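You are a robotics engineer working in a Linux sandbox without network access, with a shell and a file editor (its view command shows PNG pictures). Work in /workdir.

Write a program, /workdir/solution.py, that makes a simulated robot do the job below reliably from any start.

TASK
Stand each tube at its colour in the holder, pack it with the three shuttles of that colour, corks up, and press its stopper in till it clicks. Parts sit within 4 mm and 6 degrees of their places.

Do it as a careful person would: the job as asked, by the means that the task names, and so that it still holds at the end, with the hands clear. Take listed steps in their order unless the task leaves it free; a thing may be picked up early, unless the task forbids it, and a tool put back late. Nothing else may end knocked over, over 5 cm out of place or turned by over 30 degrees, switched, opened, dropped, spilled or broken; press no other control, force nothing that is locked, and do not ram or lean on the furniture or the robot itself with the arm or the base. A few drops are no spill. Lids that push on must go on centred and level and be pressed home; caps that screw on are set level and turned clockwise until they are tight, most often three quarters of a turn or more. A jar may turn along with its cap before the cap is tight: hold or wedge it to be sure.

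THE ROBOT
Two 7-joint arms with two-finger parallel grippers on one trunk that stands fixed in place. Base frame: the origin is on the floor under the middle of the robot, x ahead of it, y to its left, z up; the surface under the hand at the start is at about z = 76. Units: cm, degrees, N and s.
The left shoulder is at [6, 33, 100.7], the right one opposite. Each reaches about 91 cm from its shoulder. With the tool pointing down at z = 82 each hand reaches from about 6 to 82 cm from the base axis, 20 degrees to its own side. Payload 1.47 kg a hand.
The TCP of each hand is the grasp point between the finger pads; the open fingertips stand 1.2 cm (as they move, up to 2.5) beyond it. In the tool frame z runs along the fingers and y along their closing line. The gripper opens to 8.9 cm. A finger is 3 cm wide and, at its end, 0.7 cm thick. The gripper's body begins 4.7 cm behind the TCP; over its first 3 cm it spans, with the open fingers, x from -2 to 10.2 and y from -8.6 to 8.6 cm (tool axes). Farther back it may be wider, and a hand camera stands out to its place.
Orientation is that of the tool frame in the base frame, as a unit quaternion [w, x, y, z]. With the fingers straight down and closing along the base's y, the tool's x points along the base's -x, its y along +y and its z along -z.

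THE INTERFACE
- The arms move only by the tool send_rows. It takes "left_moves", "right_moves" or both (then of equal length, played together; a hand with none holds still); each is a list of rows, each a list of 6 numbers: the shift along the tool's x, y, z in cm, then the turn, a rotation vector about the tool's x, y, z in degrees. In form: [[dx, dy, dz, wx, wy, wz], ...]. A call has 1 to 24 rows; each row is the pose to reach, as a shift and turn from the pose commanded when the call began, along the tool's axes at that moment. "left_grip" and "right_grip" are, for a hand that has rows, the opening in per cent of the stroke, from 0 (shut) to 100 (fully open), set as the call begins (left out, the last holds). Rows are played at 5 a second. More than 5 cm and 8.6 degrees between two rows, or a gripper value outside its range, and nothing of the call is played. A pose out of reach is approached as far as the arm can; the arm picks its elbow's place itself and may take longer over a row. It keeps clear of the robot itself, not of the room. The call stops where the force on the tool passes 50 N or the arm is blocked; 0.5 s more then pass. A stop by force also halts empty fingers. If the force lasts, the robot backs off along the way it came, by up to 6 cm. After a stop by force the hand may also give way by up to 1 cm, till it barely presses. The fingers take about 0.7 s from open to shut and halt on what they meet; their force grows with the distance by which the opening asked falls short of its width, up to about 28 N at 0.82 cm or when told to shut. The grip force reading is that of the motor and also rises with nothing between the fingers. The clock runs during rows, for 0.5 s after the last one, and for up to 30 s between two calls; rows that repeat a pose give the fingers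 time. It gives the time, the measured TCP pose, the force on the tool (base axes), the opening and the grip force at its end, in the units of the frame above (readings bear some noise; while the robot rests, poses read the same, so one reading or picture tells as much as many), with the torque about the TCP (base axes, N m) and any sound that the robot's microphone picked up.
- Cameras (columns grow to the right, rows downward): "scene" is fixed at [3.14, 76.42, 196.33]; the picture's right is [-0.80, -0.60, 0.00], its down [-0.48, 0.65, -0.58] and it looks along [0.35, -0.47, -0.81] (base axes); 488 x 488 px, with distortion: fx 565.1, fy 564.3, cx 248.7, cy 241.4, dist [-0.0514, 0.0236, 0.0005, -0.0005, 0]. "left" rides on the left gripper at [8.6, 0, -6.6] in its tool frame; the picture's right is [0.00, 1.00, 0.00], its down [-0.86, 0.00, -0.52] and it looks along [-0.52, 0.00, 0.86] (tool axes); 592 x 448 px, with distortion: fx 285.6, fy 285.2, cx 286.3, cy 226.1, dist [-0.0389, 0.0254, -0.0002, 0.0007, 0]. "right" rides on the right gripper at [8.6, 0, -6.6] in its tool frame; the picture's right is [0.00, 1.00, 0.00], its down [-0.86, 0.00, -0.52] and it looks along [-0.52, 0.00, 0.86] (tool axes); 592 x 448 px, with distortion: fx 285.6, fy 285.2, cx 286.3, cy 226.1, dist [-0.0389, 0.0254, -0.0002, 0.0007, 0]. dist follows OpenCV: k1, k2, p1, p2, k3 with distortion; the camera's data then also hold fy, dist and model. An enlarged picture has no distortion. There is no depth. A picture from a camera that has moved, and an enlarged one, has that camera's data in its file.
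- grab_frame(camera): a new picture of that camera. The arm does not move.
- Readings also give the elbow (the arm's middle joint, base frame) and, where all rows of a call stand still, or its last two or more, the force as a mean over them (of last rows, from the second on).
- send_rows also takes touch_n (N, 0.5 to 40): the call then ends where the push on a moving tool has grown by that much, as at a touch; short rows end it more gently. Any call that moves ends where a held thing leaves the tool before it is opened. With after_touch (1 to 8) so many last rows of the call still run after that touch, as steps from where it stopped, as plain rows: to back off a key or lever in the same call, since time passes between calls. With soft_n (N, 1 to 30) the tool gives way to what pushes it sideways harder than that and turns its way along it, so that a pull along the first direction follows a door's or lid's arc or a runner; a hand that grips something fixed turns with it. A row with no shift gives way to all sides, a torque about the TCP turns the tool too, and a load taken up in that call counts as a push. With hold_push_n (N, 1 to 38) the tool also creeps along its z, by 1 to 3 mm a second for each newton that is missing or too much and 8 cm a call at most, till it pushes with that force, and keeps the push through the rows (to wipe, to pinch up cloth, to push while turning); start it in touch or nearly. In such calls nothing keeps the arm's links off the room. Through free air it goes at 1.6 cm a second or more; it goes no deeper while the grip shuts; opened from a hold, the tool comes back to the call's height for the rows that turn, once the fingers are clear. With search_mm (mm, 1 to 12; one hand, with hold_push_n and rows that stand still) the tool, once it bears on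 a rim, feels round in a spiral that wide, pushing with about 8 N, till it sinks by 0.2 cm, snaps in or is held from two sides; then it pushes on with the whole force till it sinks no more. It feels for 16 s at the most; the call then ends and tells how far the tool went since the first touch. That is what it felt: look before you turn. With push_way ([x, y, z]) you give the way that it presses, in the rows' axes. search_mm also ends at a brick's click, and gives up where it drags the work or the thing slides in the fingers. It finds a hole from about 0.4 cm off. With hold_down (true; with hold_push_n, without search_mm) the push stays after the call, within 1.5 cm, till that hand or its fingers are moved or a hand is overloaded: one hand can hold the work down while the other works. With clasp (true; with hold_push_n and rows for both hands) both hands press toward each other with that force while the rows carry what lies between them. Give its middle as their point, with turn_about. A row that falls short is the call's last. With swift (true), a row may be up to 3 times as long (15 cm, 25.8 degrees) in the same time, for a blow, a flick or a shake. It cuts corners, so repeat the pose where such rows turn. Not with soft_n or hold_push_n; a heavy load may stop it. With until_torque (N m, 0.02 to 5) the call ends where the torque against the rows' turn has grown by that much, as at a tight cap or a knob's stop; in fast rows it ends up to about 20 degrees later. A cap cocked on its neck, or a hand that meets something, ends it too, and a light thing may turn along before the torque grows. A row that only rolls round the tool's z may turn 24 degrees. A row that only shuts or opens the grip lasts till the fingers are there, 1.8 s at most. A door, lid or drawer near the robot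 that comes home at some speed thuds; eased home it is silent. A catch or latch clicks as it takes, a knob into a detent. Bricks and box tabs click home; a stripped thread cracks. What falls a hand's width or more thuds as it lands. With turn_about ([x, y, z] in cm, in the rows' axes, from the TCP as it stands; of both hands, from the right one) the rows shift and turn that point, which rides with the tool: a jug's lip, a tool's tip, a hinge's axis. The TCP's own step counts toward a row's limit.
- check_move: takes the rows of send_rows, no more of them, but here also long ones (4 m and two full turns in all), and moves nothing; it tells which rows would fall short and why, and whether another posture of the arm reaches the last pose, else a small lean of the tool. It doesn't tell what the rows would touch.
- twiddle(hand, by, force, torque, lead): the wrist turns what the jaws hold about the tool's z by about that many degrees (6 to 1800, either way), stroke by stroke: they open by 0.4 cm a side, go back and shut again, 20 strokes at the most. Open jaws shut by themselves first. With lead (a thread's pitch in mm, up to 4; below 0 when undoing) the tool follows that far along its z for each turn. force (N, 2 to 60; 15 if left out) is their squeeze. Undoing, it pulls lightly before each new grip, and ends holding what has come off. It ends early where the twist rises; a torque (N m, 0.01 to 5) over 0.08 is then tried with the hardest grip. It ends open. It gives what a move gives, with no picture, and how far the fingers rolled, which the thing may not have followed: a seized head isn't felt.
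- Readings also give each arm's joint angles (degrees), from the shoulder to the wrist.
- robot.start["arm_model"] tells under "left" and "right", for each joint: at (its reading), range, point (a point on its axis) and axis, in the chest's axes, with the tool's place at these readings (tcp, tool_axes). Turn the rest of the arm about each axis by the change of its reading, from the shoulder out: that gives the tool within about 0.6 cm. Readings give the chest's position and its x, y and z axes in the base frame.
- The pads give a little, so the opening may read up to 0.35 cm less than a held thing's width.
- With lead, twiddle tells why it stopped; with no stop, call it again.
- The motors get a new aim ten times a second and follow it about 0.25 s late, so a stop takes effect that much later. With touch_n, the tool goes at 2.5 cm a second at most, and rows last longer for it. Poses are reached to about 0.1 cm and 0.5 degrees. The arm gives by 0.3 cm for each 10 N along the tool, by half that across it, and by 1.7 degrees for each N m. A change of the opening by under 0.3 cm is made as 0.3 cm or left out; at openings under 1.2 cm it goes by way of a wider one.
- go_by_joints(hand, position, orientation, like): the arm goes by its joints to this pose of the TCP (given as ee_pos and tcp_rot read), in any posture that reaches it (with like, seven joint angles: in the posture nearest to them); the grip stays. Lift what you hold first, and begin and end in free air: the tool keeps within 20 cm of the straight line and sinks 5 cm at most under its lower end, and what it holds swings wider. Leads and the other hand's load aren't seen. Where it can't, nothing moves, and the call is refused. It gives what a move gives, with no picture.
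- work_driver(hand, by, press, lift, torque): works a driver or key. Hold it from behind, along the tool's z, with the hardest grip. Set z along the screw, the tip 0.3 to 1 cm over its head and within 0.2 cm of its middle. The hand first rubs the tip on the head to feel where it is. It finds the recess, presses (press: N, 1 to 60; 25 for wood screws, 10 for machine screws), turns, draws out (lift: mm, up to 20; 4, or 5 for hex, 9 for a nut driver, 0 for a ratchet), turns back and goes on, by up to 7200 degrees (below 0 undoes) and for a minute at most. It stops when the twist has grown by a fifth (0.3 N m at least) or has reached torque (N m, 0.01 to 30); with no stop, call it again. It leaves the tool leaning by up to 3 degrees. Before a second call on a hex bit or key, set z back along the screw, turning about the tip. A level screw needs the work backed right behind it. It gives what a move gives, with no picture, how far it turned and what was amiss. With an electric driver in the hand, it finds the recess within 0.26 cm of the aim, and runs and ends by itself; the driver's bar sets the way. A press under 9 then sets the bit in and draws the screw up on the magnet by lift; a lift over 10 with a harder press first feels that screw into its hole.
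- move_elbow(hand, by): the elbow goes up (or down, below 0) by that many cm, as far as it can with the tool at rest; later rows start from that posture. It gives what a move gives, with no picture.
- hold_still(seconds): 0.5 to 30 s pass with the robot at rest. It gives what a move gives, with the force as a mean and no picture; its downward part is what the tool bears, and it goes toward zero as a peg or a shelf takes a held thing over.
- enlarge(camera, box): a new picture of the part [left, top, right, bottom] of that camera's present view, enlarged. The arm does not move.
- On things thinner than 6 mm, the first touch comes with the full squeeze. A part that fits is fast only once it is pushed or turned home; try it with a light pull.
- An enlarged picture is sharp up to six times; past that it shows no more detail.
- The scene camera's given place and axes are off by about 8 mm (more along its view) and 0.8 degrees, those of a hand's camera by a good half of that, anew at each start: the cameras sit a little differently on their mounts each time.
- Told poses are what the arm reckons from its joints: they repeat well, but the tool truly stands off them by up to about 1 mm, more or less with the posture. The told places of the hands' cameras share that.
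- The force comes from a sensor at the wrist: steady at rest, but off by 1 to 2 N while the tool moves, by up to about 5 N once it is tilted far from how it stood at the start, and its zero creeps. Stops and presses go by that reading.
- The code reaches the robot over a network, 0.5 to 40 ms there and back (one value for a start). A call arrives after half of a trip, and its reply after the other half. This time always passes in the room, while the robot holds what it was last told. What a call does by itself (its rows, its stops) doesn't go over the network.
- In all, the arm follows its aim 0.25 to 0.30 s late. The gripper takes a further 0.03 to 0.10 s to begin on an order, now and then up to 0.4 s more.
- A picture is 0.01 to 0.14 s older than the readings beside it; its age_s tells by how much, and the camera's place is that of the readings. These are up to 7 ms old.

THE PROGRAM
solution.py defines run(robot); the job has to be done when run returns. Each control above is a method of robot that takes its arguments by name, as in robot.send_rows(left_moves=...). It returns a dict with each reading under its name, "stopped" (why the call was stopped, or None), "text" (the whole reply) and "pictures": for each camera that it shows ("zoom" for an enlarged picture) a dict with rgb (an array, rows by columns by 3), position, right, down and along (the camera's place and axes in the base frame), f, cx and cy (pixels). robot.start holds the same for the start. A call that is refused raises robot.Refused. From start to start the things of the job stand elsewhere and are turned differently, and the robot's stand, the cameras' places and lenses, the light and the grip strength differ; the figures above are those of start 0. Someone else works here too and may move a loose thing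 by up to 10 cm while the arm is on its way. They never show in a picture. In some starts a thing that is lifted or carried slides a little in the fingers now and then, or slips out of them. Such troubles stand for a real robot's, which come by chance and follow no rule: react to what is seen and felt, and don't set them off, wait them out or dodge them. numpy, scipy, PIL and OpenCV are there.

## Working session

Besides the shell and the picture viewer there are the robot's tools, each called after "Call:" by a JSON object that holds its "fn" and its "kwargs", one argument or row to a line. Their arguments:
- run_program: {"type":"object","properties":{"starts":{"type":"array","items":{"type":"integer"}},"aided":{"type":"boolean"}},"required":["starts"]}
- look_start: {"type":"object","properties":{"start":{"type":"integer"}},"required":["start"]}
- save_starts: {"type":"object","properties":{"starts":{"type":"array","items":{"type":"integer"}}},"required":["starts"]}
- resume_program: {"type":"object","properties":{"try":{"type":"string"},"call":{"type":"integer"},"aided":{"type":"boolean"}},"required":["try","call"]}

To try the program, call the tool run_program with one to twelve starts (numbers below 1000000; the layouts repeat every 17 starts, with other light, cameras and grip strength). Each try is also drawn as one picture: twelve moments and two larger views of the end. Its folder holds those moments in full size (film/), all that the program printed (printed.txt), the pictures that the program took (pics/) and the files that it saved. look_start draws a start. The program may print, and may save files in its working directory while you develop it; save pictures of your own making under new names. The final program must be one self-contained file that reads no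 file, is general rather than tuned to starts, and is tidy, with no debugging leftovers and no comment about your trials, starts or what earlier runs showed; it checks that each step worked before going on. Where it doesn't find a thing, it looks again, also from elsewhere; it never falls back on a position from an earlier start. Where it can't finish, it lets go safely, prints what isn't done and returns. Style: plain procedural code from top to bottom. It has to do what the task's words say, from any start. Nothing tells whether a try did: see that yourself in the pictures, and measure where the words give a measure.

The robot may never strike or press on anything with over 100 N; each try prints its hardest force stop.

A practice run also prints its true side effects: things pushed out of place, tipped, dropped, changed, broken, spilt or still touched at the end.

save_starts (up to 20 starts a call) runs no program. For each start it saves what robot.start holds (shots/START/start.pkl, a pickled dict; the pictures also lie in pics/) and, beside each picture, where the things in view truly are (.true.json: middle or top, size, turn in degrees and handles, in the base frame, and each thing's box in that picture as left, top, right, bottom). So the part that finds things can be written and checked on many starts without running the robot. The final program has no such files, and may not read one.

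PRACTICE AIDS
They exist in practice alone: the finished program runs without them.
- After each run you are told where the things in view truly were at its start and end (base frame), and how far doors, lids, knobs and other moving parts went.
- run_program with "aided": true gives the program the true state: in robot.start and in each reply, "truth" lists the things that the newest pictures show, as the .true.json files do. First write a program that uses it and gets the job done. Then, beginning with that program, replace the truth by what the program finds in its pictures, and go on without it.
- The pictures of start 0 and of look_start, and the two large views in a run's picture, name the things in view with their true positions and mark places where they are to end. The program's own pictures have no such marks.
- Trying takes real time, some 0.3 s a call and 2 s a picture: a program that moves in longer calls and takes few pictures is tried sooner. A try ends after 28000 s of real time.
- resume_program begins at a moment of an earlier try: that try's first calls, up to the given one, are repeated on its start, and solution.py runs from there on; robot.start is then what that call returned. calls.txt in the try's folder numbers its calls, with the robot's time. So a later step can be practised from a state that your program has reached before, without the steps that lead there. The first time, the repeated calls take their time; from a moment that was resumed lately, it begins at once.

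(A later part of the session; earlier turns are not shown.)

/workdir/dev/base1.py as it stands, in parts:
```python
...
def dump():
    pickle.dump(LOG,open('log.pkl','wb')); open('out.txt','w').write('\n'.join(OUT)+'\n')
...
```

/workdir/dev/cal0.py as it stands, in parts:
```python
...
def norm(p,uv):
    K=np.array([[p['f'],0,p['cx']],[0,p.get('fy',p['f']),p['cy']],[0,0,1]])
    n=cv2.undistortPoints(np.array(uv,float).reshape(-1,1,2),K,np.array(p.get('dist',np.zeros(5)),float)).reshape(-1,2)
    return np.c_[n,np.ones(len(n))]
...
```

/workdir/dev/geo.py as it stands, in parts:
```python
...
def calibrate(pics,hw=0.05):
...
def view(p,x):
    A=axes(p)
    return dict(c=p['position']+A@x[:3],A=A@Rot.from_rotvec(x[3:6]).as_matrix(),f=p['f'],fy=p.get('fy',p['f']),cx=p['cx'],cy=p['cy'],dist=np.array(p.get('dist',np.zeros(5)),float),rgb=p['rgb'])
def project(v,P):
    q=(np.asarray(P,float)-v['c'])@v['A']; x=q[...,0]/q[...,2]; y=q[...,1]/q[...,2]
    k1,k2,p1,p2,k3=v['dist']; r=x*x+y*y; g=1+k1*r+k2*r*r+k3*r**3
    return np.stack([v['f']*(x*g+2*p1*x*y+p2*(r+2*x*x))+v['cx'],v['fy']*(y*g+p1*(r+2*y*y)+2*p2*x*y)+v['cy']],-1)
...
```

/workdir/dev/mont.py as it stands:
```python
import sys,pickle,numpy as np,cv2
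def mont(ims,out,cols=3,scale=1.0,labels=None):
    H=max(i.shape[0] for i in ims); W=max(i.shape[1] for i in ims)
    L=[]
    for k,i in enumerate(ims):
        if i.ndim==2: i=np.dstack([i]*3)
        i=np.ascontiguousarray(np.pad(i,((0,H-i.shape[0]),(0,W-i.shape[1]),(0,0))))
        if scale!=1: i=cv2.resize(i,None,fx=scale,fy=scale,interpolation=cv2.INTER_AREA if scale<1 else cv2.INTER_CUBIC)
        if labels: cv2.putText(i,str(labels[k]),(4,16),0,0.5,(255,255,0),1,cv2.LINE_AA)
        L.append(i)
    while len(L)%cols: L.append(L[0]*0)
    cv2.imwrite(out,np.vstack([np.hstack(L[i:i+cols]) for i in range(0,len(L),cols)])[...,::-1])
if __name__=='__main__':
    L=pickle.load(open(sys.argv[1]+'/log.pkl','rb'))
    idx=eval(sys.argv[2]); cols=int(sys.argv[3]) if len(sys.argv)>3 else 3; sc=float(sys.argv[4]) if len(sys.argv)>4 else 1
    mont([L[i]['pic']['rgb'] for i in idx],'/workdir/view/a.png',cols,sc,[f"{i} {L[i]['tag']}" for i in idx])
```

View /workdir/view/a.png

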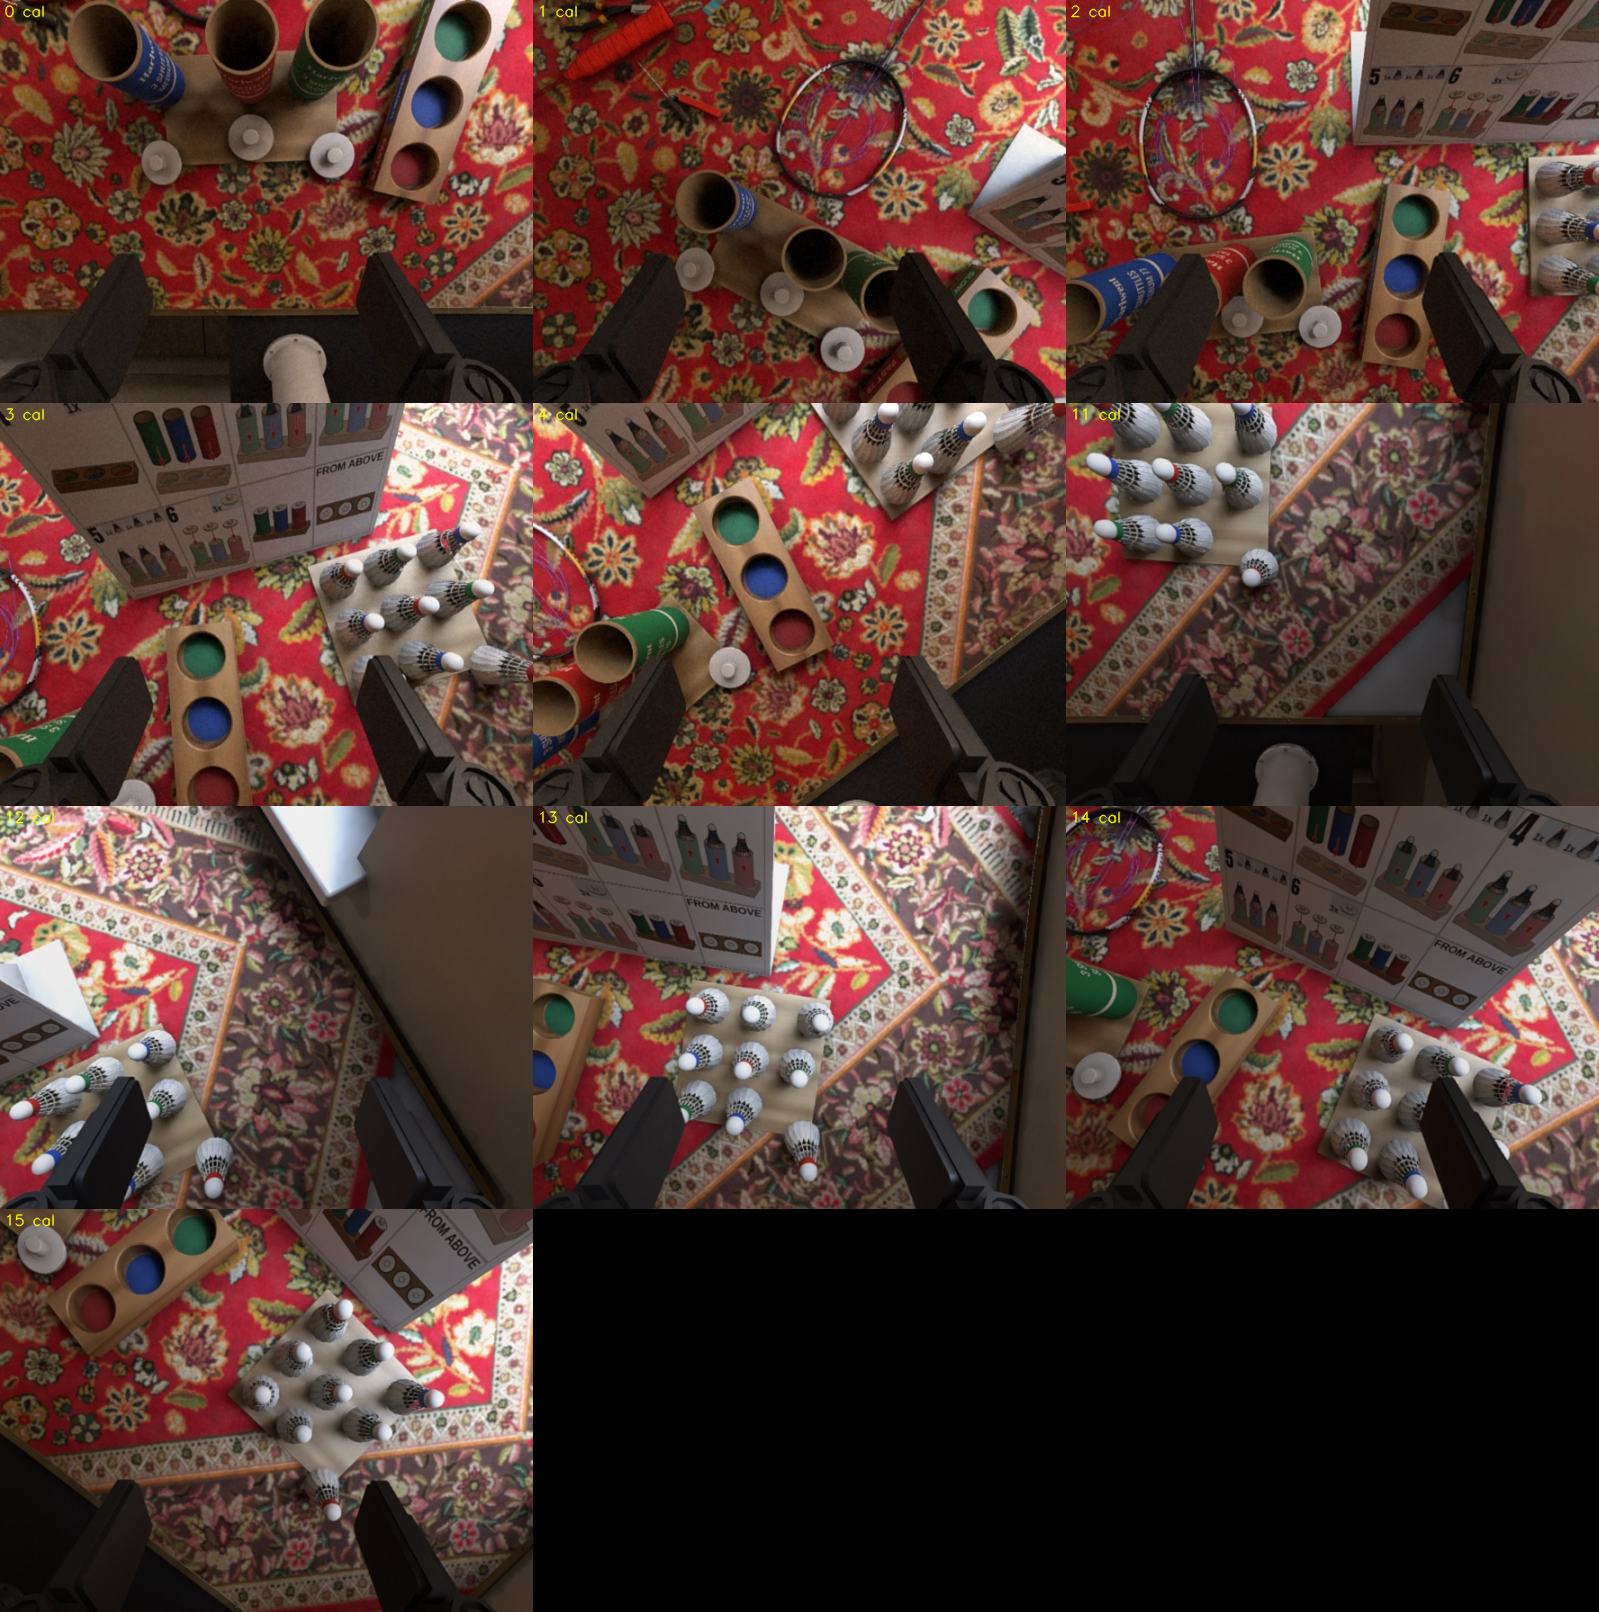

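```bash
cd /workdir; python3 dev/mont.py runs/006_start3 "[0,1,2,3,12,13,14,15,46,47,48,49]" 4 0.75; python3 -c "
import pickle
L=pickle.load(open('runs/006_start3/log.pkl','rb'))
print([(i,l['tag'],l['pic']['rgb'].shape[0]) for i,l in enumerate(L)])
"; ls runs/006_start3; cat dev/ex3.py
```

```text
[(0, 'tube pre', 448), (1, 'tube held', 448), (2, 'tube over', 448), (3, 'tube set', 448), (4, 'tube pre', 448), (5, 'tube held', 448), (6, 'tube over', 448), (7, 'tube set', 448), (8, 'tube pre', 448), (9, 'tube held', 448), (10, 'tube over', 448), (11, 'tube set', 448), (12, 'sh pre', 448), (13, 'sh held', 448), (14, 'sh side', 448), (15, 'sh sidez', 450), (16, 'sh over', 448), (17, 'sh in', 448), (18, 'sh pre', 448), (19, 'sh held', 448), (20, 'sh over', 448), (21, 'sh in', 448), (22, 'sh pre', 448), (23, 'sh held', 448), (24, 'sh over', 448), (25, 'sh in', 448), (26, 'sh pre', 448), (27, 'sh held', 448), (28, 'sh over', 448), (29, 'sh in', 448), (30, 'sh pre', 448), (31, 'sh held', 448), (32, 'sh over', 448), (33, 'sh in', 448), (34, 'sh pre', 448), (35, 'sh held', 448), (36, 'sh over', 448), (37, 'sh in', 448), (38, 'sh pre', 448), (39, 'sh held', 448), (40, 'sh over', 448), (41, 'sh in', 448), (42, 'sh pre', 448), (43, 'sh held', 448), (44, 'sh over', 448), (45, 'sh in', 448), (46, 'st pre', 448), (47, 'st held', 448), (48, 'st side', 448), (49, 'st sidez', 450), (50, 'st over', 448), (51, 'st in', 448), (52, 'st pre', 448), (53, 'st held', 448), (54, 'st over', 448), (55, 'st in', 448)]
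calls.txt
film
film.png
log.pkl
pics
printed.txt
solution.py
UP=np.array([0,0,1.0])
SH={'left':np.array([6,33,100.7]),'right':np.array([6,-33,100.7])}
def head(h,p): return np.degrees(np.arctan2(p[1]-SH[h][1],p[0]-SH[h][0]))
def sounds(r): return [l for l in r['text'].split('\n') if not l.startswith(('left_','right_','chest','time','left j','right j'))]
def tr(name): print('   ',[(t['centre'],t['tilt'],t['foot_top_z']) for t in things(name)])
def run(robot):
    note(robot.start)
    T=list(NOW['truth'])
    for h,s in (('left',1),('right',-1)):
        r=note(robot.go_by_joints(hand=h,position=[48,28*s,108],orientation=[float(v) for v in np.roll(Rot.from_matrix(frame(0,20)).as_quat(),1)],like=[5,-20,0,125,0,50,0]))
    H=[t for t in T if 'holder' in t['name']][0]
    ax=np.array([np.cos(np.radians(H['yaw'])),np.sin(np.radians(H['yaw'])),0])
    sock={c:np.array([*H['centre'][:2],76.0])+k*9.5*ax for c,k in (('green',-1),('blue',0),('red',1))}
    h='left'
    for c in ('green','red','blue'):
        t=[t for t in T if c+' tube' in t['name']][0]
        g=np.array([*t['centre'][:2],91.2]); R=frame(0,30)
        move(robot,h,[g[0],g[1],108],R,grip=95); move(robot,h,g+5*UP,R); snap(robot,h,'tube pre')
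        r=move(robot,h,g,R,step=1.5,touch_n=6); show(h,'at tube')
        r=move(robot,h,g,R,grip=74,rest=3); show(h,'gripped'); print(sounds(r))
        move(robot,h,g+17*UP,R); show(h,'lifted'); snap(robot,h,'tube held'); tr(c+' tube')
        s=sock[c]; R=frame(head(h,s),30)
        move(robot,h,s+UP*32.2,R); move(robot,h,s+UP*19,R); show(h,'over'); snap(robot,h,'tube over'); tr(c+' tube')
        r=move(robot,h,s+UP*14.2,R,step=0.5,touch_n=5); show(h,'down'); print(sounds(r))
        move(robot,h,pose(h)[0],R,grip=92,rest=3); move(robot,h,s+UP*24,R); snap(robot,h,'tube set'); tr(c+' tube'); tr('holder')
        move(robot,h,s+UP*32,R)
    move(robot,h,[45,35,108],frame(0,15),grip=100)
    h='right'
    top={}
    S=sorted([t for t in T if 'shuttle' in t['name']],key=lambda t:t['centre'][0]+100*(t['tilt']>0))
    for n,t in enumerate(S):
        c=t['name'].split('-')[0]
        if t['tilt']>0: continue
        R=frame(head(h,t['centre']),35)
        f=np.array([R[0,2],R[1,2],0]); f/=np.linalg.norm(f)
        apex=np.array([*t['centre'][:2],83.1])-0.3*f
        g=apex-R@np.array([-1.5,0,2.5])
        move(robot,h,[g[0],g[1],100],R,grip=50); move(robot,h,g+6*UP,R); snap(robot,h,'sh pre')
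        r=move(robot,h,g,R,step=1.5,touch_n=6); show(h,'at shuttle')
        r=move(robot,h,g,R,grip=24,rest=3); show(h,'gripped'); print(sounds(r))
        move(robot,h,g+18*UP,R); show(h,'lifted'); snap(robot,h,'sh held'); tr(t['name'])
        if n==0:
            move(robot,h,[50,-5,100],frame(0,35))
            move(robot,'left',[52,25,108],frame(-45,60)); move(robot,'left',[51,12,99],frame(-88,100)); show('left')
            snap(robot,'left','sh side'); snap(robot,'left','sh sidez',[200,130,400,330])
            move(robot,'left',[52,25,108],frame(-45,60)); move(robot,'left',[45,35,108],frame(0,15))
        tube=[t for t in NOW['truth'] if c+' tube' in t['name']][0]
        s=np.array([*tube['centre'][:2],tube['foot_top_z'][1]])
        R=frame(head(h,s),35); f=np.array([R[0,2],R[1,2],0]); f/=np.linalg.norm(f)
        e=s+6.3*UP-0.3*f-R@np.array([-1.5,0,2.5])
        move(robot,h,e+2*UP,R); move(robot,h,e+0.5*UP,R); show(h,'over'); snap(robot,h,'sh over'); tr(t['name'])
        r=move(robot,h,e-6.8*UP,R,step=0.6,touch_n=3); show(h,'down'); print(sounds(r))
        r=move(robot,h,pose(h)[0],R,grip=38,rest=4); show(h,'let go'); print(sounds(r))
        move(robot,h,e+2*UP,R); snap(robot,h,'sh in'); tr(t['name'])
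    move(robot,h,[45,-35,108],frame(0,15),grip=100)
    h='left'
    S=[t for t in T if 'stopper' in t['name'] and t['tilt']==0]
    for n,(t,c) in enumerate(zip(S,('green','blue'))):
        R=frame(head(h,t['centre']),25)
        f=np.array([R[0,2],R[1,2],0]); f/=np.linalg.norm(f)
        apex=np.array([*t['centre'][:2],78.1])-0.3*f
        g=apex-R@np.array([-1.5,0,2.5])
        move(robot,h,[g[0],g[1],100],R,grip=45); move(robot,h,g+6*UP,R); snap(robot,h,'st pre')
        r=move(robot,h,g-1*UP,R,step=0.5,touch_n=3); show(h,'at stopper'); print(g)
        g2=pose(h)[0]+0.15*UP
        move(robot,h,g2,R)
        r=move(robot,h,g2,R,grip=0,rest=3); show(h,'gripped'); print(sounds(r))
        move(robot,h,g+18*UP,R); show(h,'lifted'); snap(robot,h,'st held'); tr(t['name'])
        if n==0:
            move(robot,h,[50,5,100],frame(0,25))
            move(robot,'right',[52,-25,108],frame(45,60)); move(robot,'right',[51,-12,100],frame(88,100)); show('right')
            snap(robot,'right','st side'); snap(robot,'right','st sidez',[200,130,400,330])
            move(robot,'right',[52,-25,108],frame(45,60)); move(robot,'right',[45,-35,108],frame(0,15))
        tube=[t for t in NOW['truth'] if c+' tube' in t['name']][0]
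        s=np.array([*tube['centre'][:2],tube['foot_top_z'][1]])
        R=frame(head(h,s),25); f=np.array([R[0,2],R[1,2],0]); f/=np.linalg.norm(f)
        e=s+(g2[2]-g[2]+78.1-76.8)*UP-0.3*f-R@np.array([-1.5,0,2.5])
        move(robot,h,e+3*UP,R); move(robot,h,e+0.5*UP,R); show(h,'over'); snap(robot,h,'st over'); tr(t['name']); print(e)
        for k in range(1,12):
            r=move(robot,h,e-(0.2*k-0.2)*UP,R,rest=2); show(h,'down'); print(sounds(r)); tr(t['name'])
            if NOW[h+'_contact_force'][2]>32: break
        r=move(robot,h,pose(h)[0],R,grip=45,rest=4); show(h,'let go'); print(sounds(r))
        move(robot,h,e+6*UP,R); snap(robot,h,'st in'); tr(t['name'])
    dump()
```

View /workdir/view/a.png

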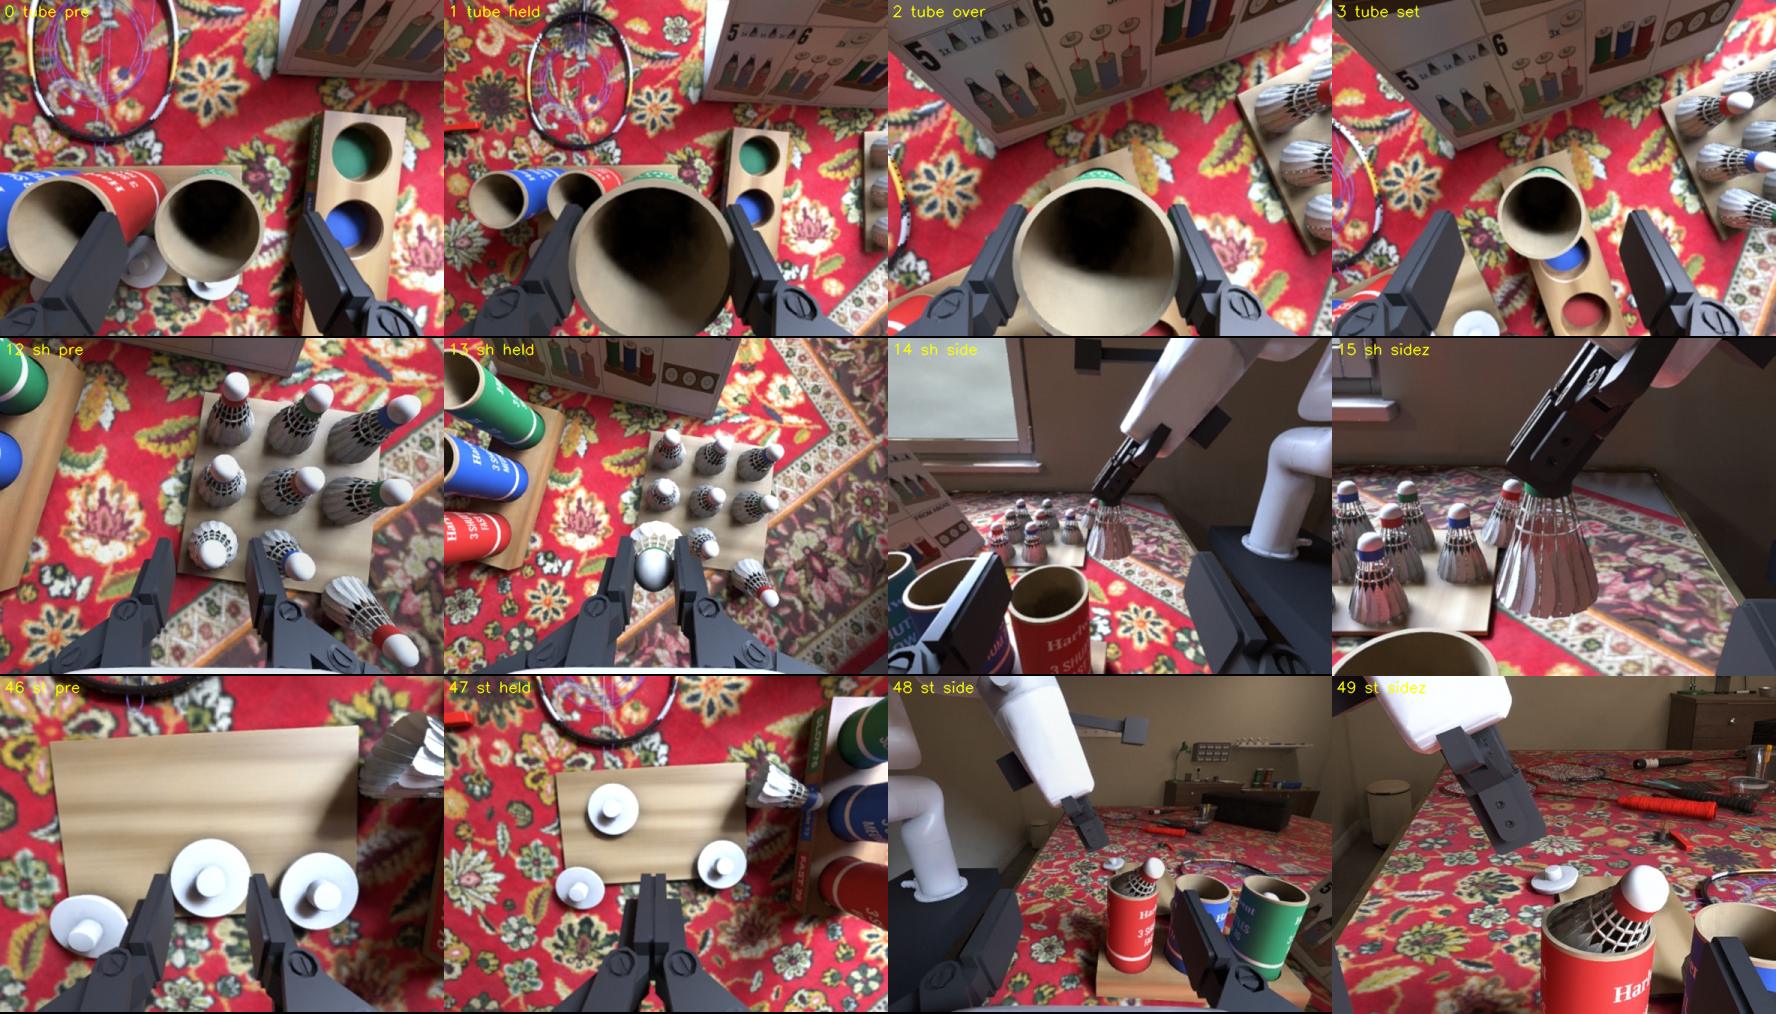

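```bash
cd /workdir; cat > dev/data.py <<'E'
import pickle,os,numpy as np,sys
sys.path.insert(0,'/workdir/dev')
from mont import mont
STARTS=[0,1,2,4,5,6,7,9,10,11,13,15]
def load(s): return pickle.load(open(f'/workdir/runs/008_start{s}/log.pkl','rb'))
def mounts(s):
    f=f'/workdir/dev/m{s}.pkl'
    if not os.path.exists(f):
        import geo
        L=load(s); pickle.dump({h:geo.calibrate([l['pic'] for l in L if l['cam']==h and l['tag']=='cal']) for h in ('left','right')},open(f,'wb'))
    return pickle.load(open(f,'rb'))
def show(ims,cols=3,scale=1,labels=None): mont(ims,'/workdir/view/a.png',cols,scale,labels)
E
cd dev; python3 -c "
from data import *
for s in STARTS: mounts(s)
ims=[];lab=[]
for s,i in [(0,17),(1,19),(5,21),(2,8),(6,10),(9,8),(4,6),(10,6),(11,18)]:
    ims.append(load(s)[i]['pic']['rgb']); lab.append(f'{s} {i}')
show(ims,3,1,lab)
" | cut -c1-90
```

```text
t [0.3   0.273 0.611] r [ 0.078 -0.435  0.343] h [] rms 0.0402 n 2200
t [ 0.251 -0.391  0.415] r [ 0.569  0.133 -0.135] h [] rms 0.0385 n 2809
t [-0.455 -0.242 -0.646] r [-0.209  0.585  0.48 ] h [] rms 0.0312 n 3242
t [0.389 0.154 0.547] r [-0.019  0.275 -0.177] h [] rms 0.0321 n 2054
t [ 0.149  0.123 -0.215] r [-0.208 -0.212  0.422] h [] rms 0.0317 n 3074
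t [-0.175  0.308  0.115] r [ 0.089 -0.102  0.096] h [] rms 0.0372 n 2573
t [-0.048  0.554  0.019] r [ 0.062 -0.166  0.666] h [] rms 0.0337 n 2417
t [0.41  0.044 0.489] r [0.084 0.558 0.539] h [] rms 0.0354 n 2073
t [ 0.112  0.43  -0.389] r [ 0.271  0.235 -0.365] h [] rms 0.0322 n 2785
t [ 0.284 -0.129  0.198] r [-0.071 -0.13   0.394] h [] rms 0.0357 n 1644
t [-0.322  0.255  0.155] r [0.059 0.128 0.178] h [] rms 0.0326 n 2421
t [-0.02  -0.062  0.922] r [ 0.048 -0.305 -0.176] h [] rms 0.0363 n 2078
t [-0.207  0.668  0.394] r [ 0.233  0.471 -0.194] h [] rms 0.0312 n 2679
t [ 0.498 -0.11  -0.224] r [-0.166  0.141 -0.144] h [] rms 0.0373 n 2408
t [-0.716  0.434  0.745] r [-0.157  0.308 -0.827] h [] rms 0.0458 n 2268
t [-0.075  0.71  -0.493] r [-0.112  0.144 -0.37 ] h [] rms 0.0324 n 1966
t [ 0.406 -0.042 -0.233] r [-0.12  -0.331  0.165] h [] rms 0.03 n 2927
t [-0.112  0.117 -0.264] r [-0.431  0.205 -0.129] h [] rms 0.0343 n 2066
t [-0.236  0.267  0.564] r [-0.195  0.108  0.46 ] h [] rms 0.0305 n 2897
t [ 0.084  0.349 -0.102] r [-0.092  0.267 -0.224] h [] rms 0.0311 n 2600
t [-0.36  -0.201  0.008] r [-0.127  0.011  0.067] h [] rms 0.0289 n 2573
t [-0.125  0.125  1.096] r [0.111 0.02  0.059] h [] rms 0.0355 n 2301
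t [-0.023 -0.142  0.085] r [ 0.08  -0.211 -0.158] h [] rms 0.0287 n 2517
t [0.026 0.3   0.129] r [ 0.104 -0.34  -0.463] h [] rms 0.0337 n 2213
```

View /workdir/view/a.png

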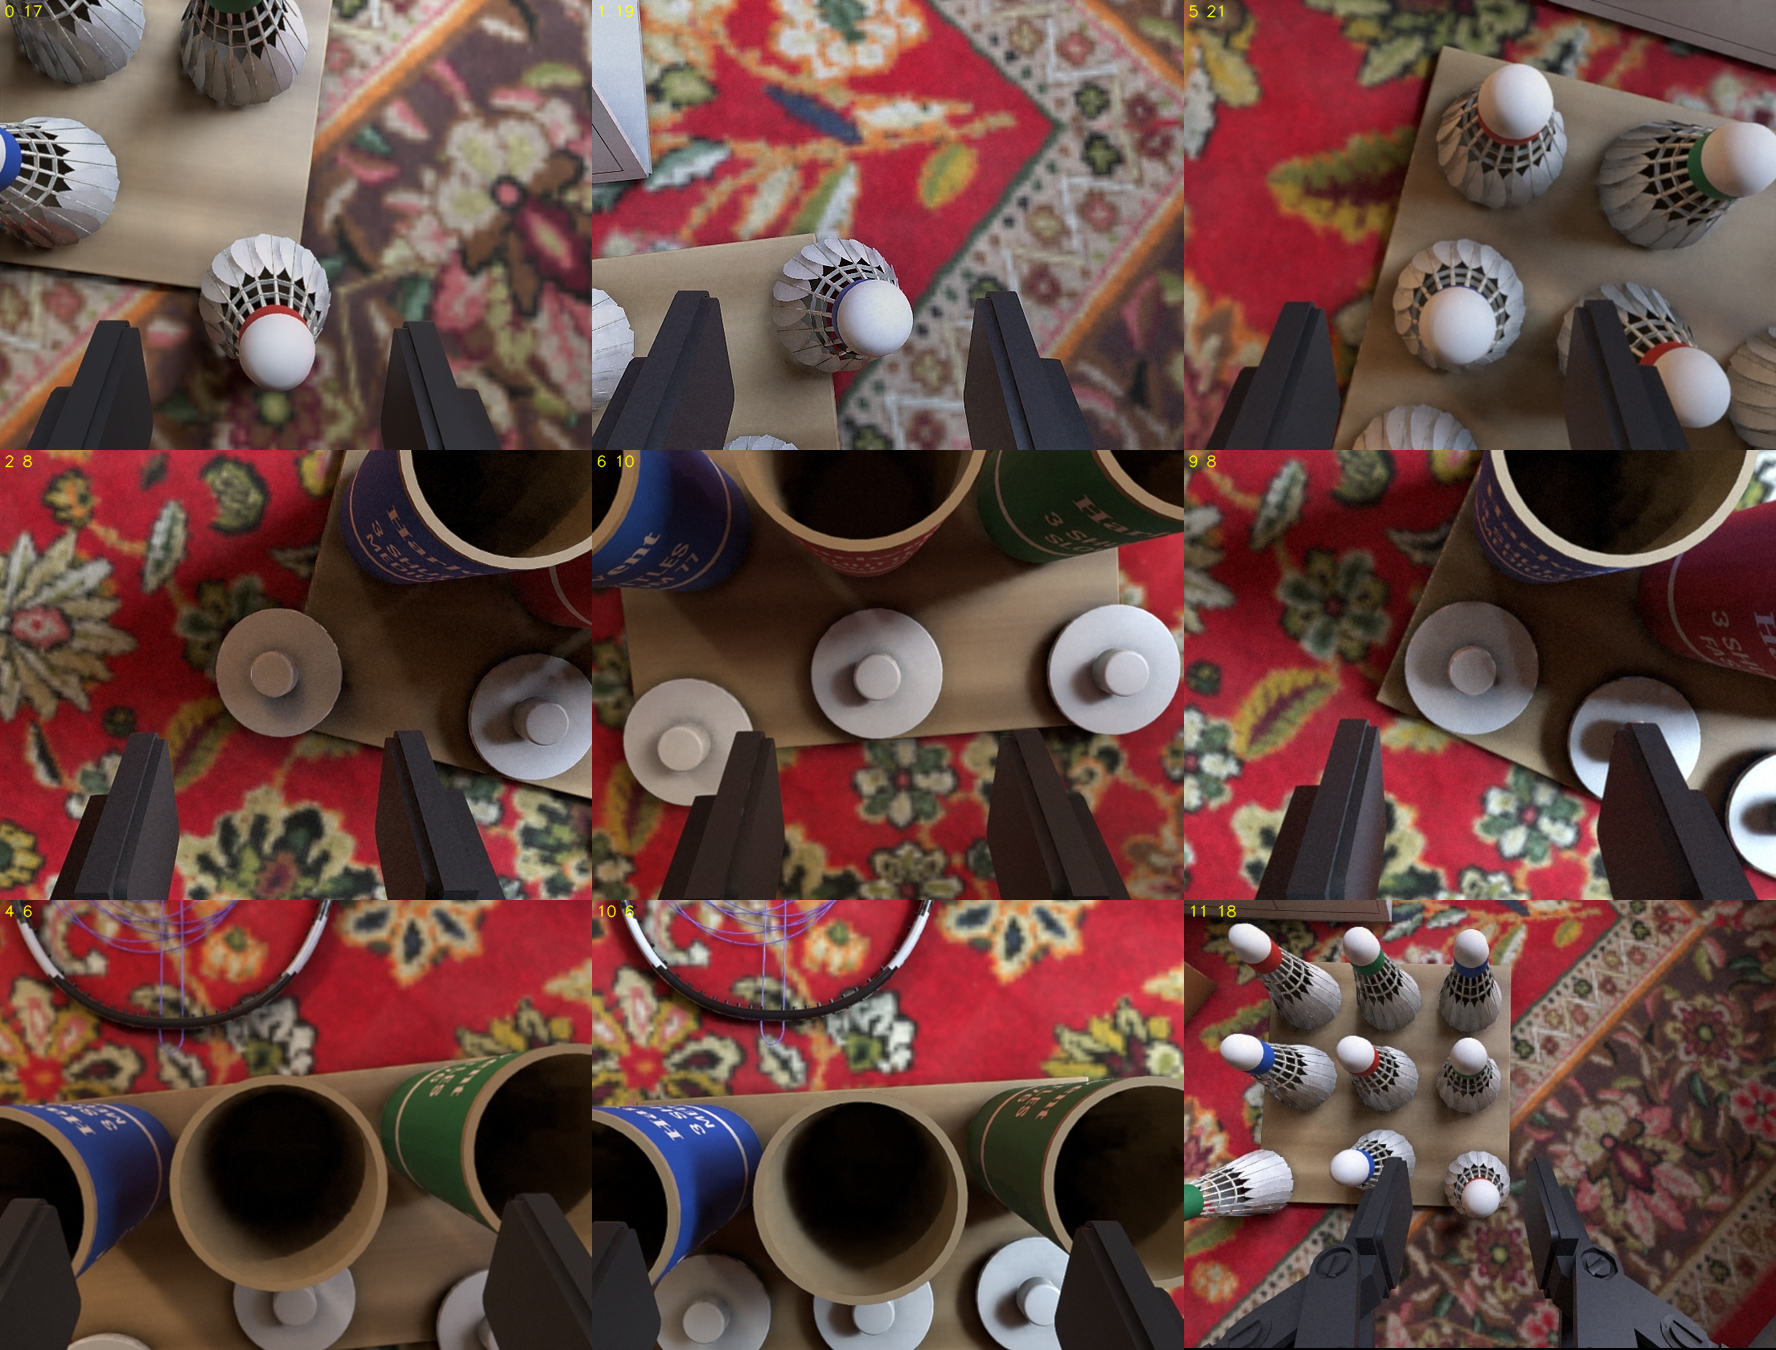

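```bash
cd /workdir/dev; df -h /workdir | tail -1; du -sh ../runs; ls ../runs/006_start3/pics | head -5; grep -n "heard" ../runs/006_start3/printed.txt | cut -c1-200 | head; head -c 600 ../runs/006_start3/calls.txt; cat > t3.py <<'E'
from data import *
import geo,cv2
L=pickle.load(open('../runs/006_start3/log.pkl','rb')); X=pickle.load(open('x3.pkl','rb'))
def side(l,c,half=5.5,res=0.0125):
    v=geo.view(l['pic'],X[l['cam']]); c=np.array(c,float)
    f=c-v['c']; f[2]=0; f/=np.linalg.norm(f); r=np.cross(f,[0,0,1])
    s=np.arange(-half,half,res)
    P=c+s[None,:,None]*r-s[:,None,None]*np.array([0,0,1])
    uv=geo.project(v,P).astype(np.float32)
    im=cv2.remap(v['rgb'],uv[...,0],uv[...,1],cv2.INTER_CUBIC)
    im=(255*(im/255.)**0.7).astype(np.uint8)
    for k in range(-5,6):
        q=int((k+half)/res); im[q,::6]=(0,255,255); im[::6,q]=(0,255,255)
    print(v['c']-c)
    return im
l=L[15]; t=max([t for t in l['now']['truth'] if 'shuttle' in t['name']],key=lambda t:t['centre'][2]); print(t)
a=side(l,t['centre'])
l=L[49]; t=[t for t in l['now']['truth'] if 'red tube' in t['name']][0]; print(t)
b=side(l,np.array(t['centre'])+[0,0,8])
show([a,b],2)
E
python3 t3.py
```

```text
/dev/vda        252G  2.0G   80G   3% /
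531M	../runs
000_left.json
000_left.png
000_right.json
000_right.png
000_scene.json
139:['heard: thud']
219:['heard: snap']
1 3.6 s go_by_joints
2 6.9 s go_by_joints
3 9.2 s send_rows
4 10.8 s send_rows
5 10.8 s grab_frame
6 13.6 s send_rows
7 14.9 s send_rows
8 16.7 s send_rows
9 16.7 s grab_frame
10 18.7 s send_rows
11 20.2 s send_rows
12 20.2 s grab_frame
13 22.8 s send_rows
14 24.1 s send_rows
15 25.5 s send_rows
16 25.5 s grab_frame
17 27.0 s send_rows
18 29.6 s send_rows
19 31.1 s send_rows
20 31.2 s grab_frame
21 33.9 s send_rows
22 35.3 s send_rows
23 37.0 s send_rows
24 37.1 s grab_frame
25 39.6 s send_rows
26 41.2 s send_rows
27 41.2 s grab_frame
28 43.6 s send_rows
29 45.0 s send_rows
30 46.3 s send_rows{'name': 'green-band shuttle', 'centre': [50.3, -5.0, 95.2], 'size': [6.2, 5.9, 8.7], 'yaw': 82.0, 'tilt': 0, 'foot_top_z': [90.8, 99.5]}
[ 0.08443604 24.20697412 10.8835283 ]
{'name': 'short red tube', 'centre': [55.7, 4.7, 84.8], 'size': [7.0, 7.0, 15.2], 'yaw': -119.0, 'tilt': 0, 'foot_top_z': [77.2, 92.4]}
[ -4.83410161 -25.76303214  15.05267103]
```

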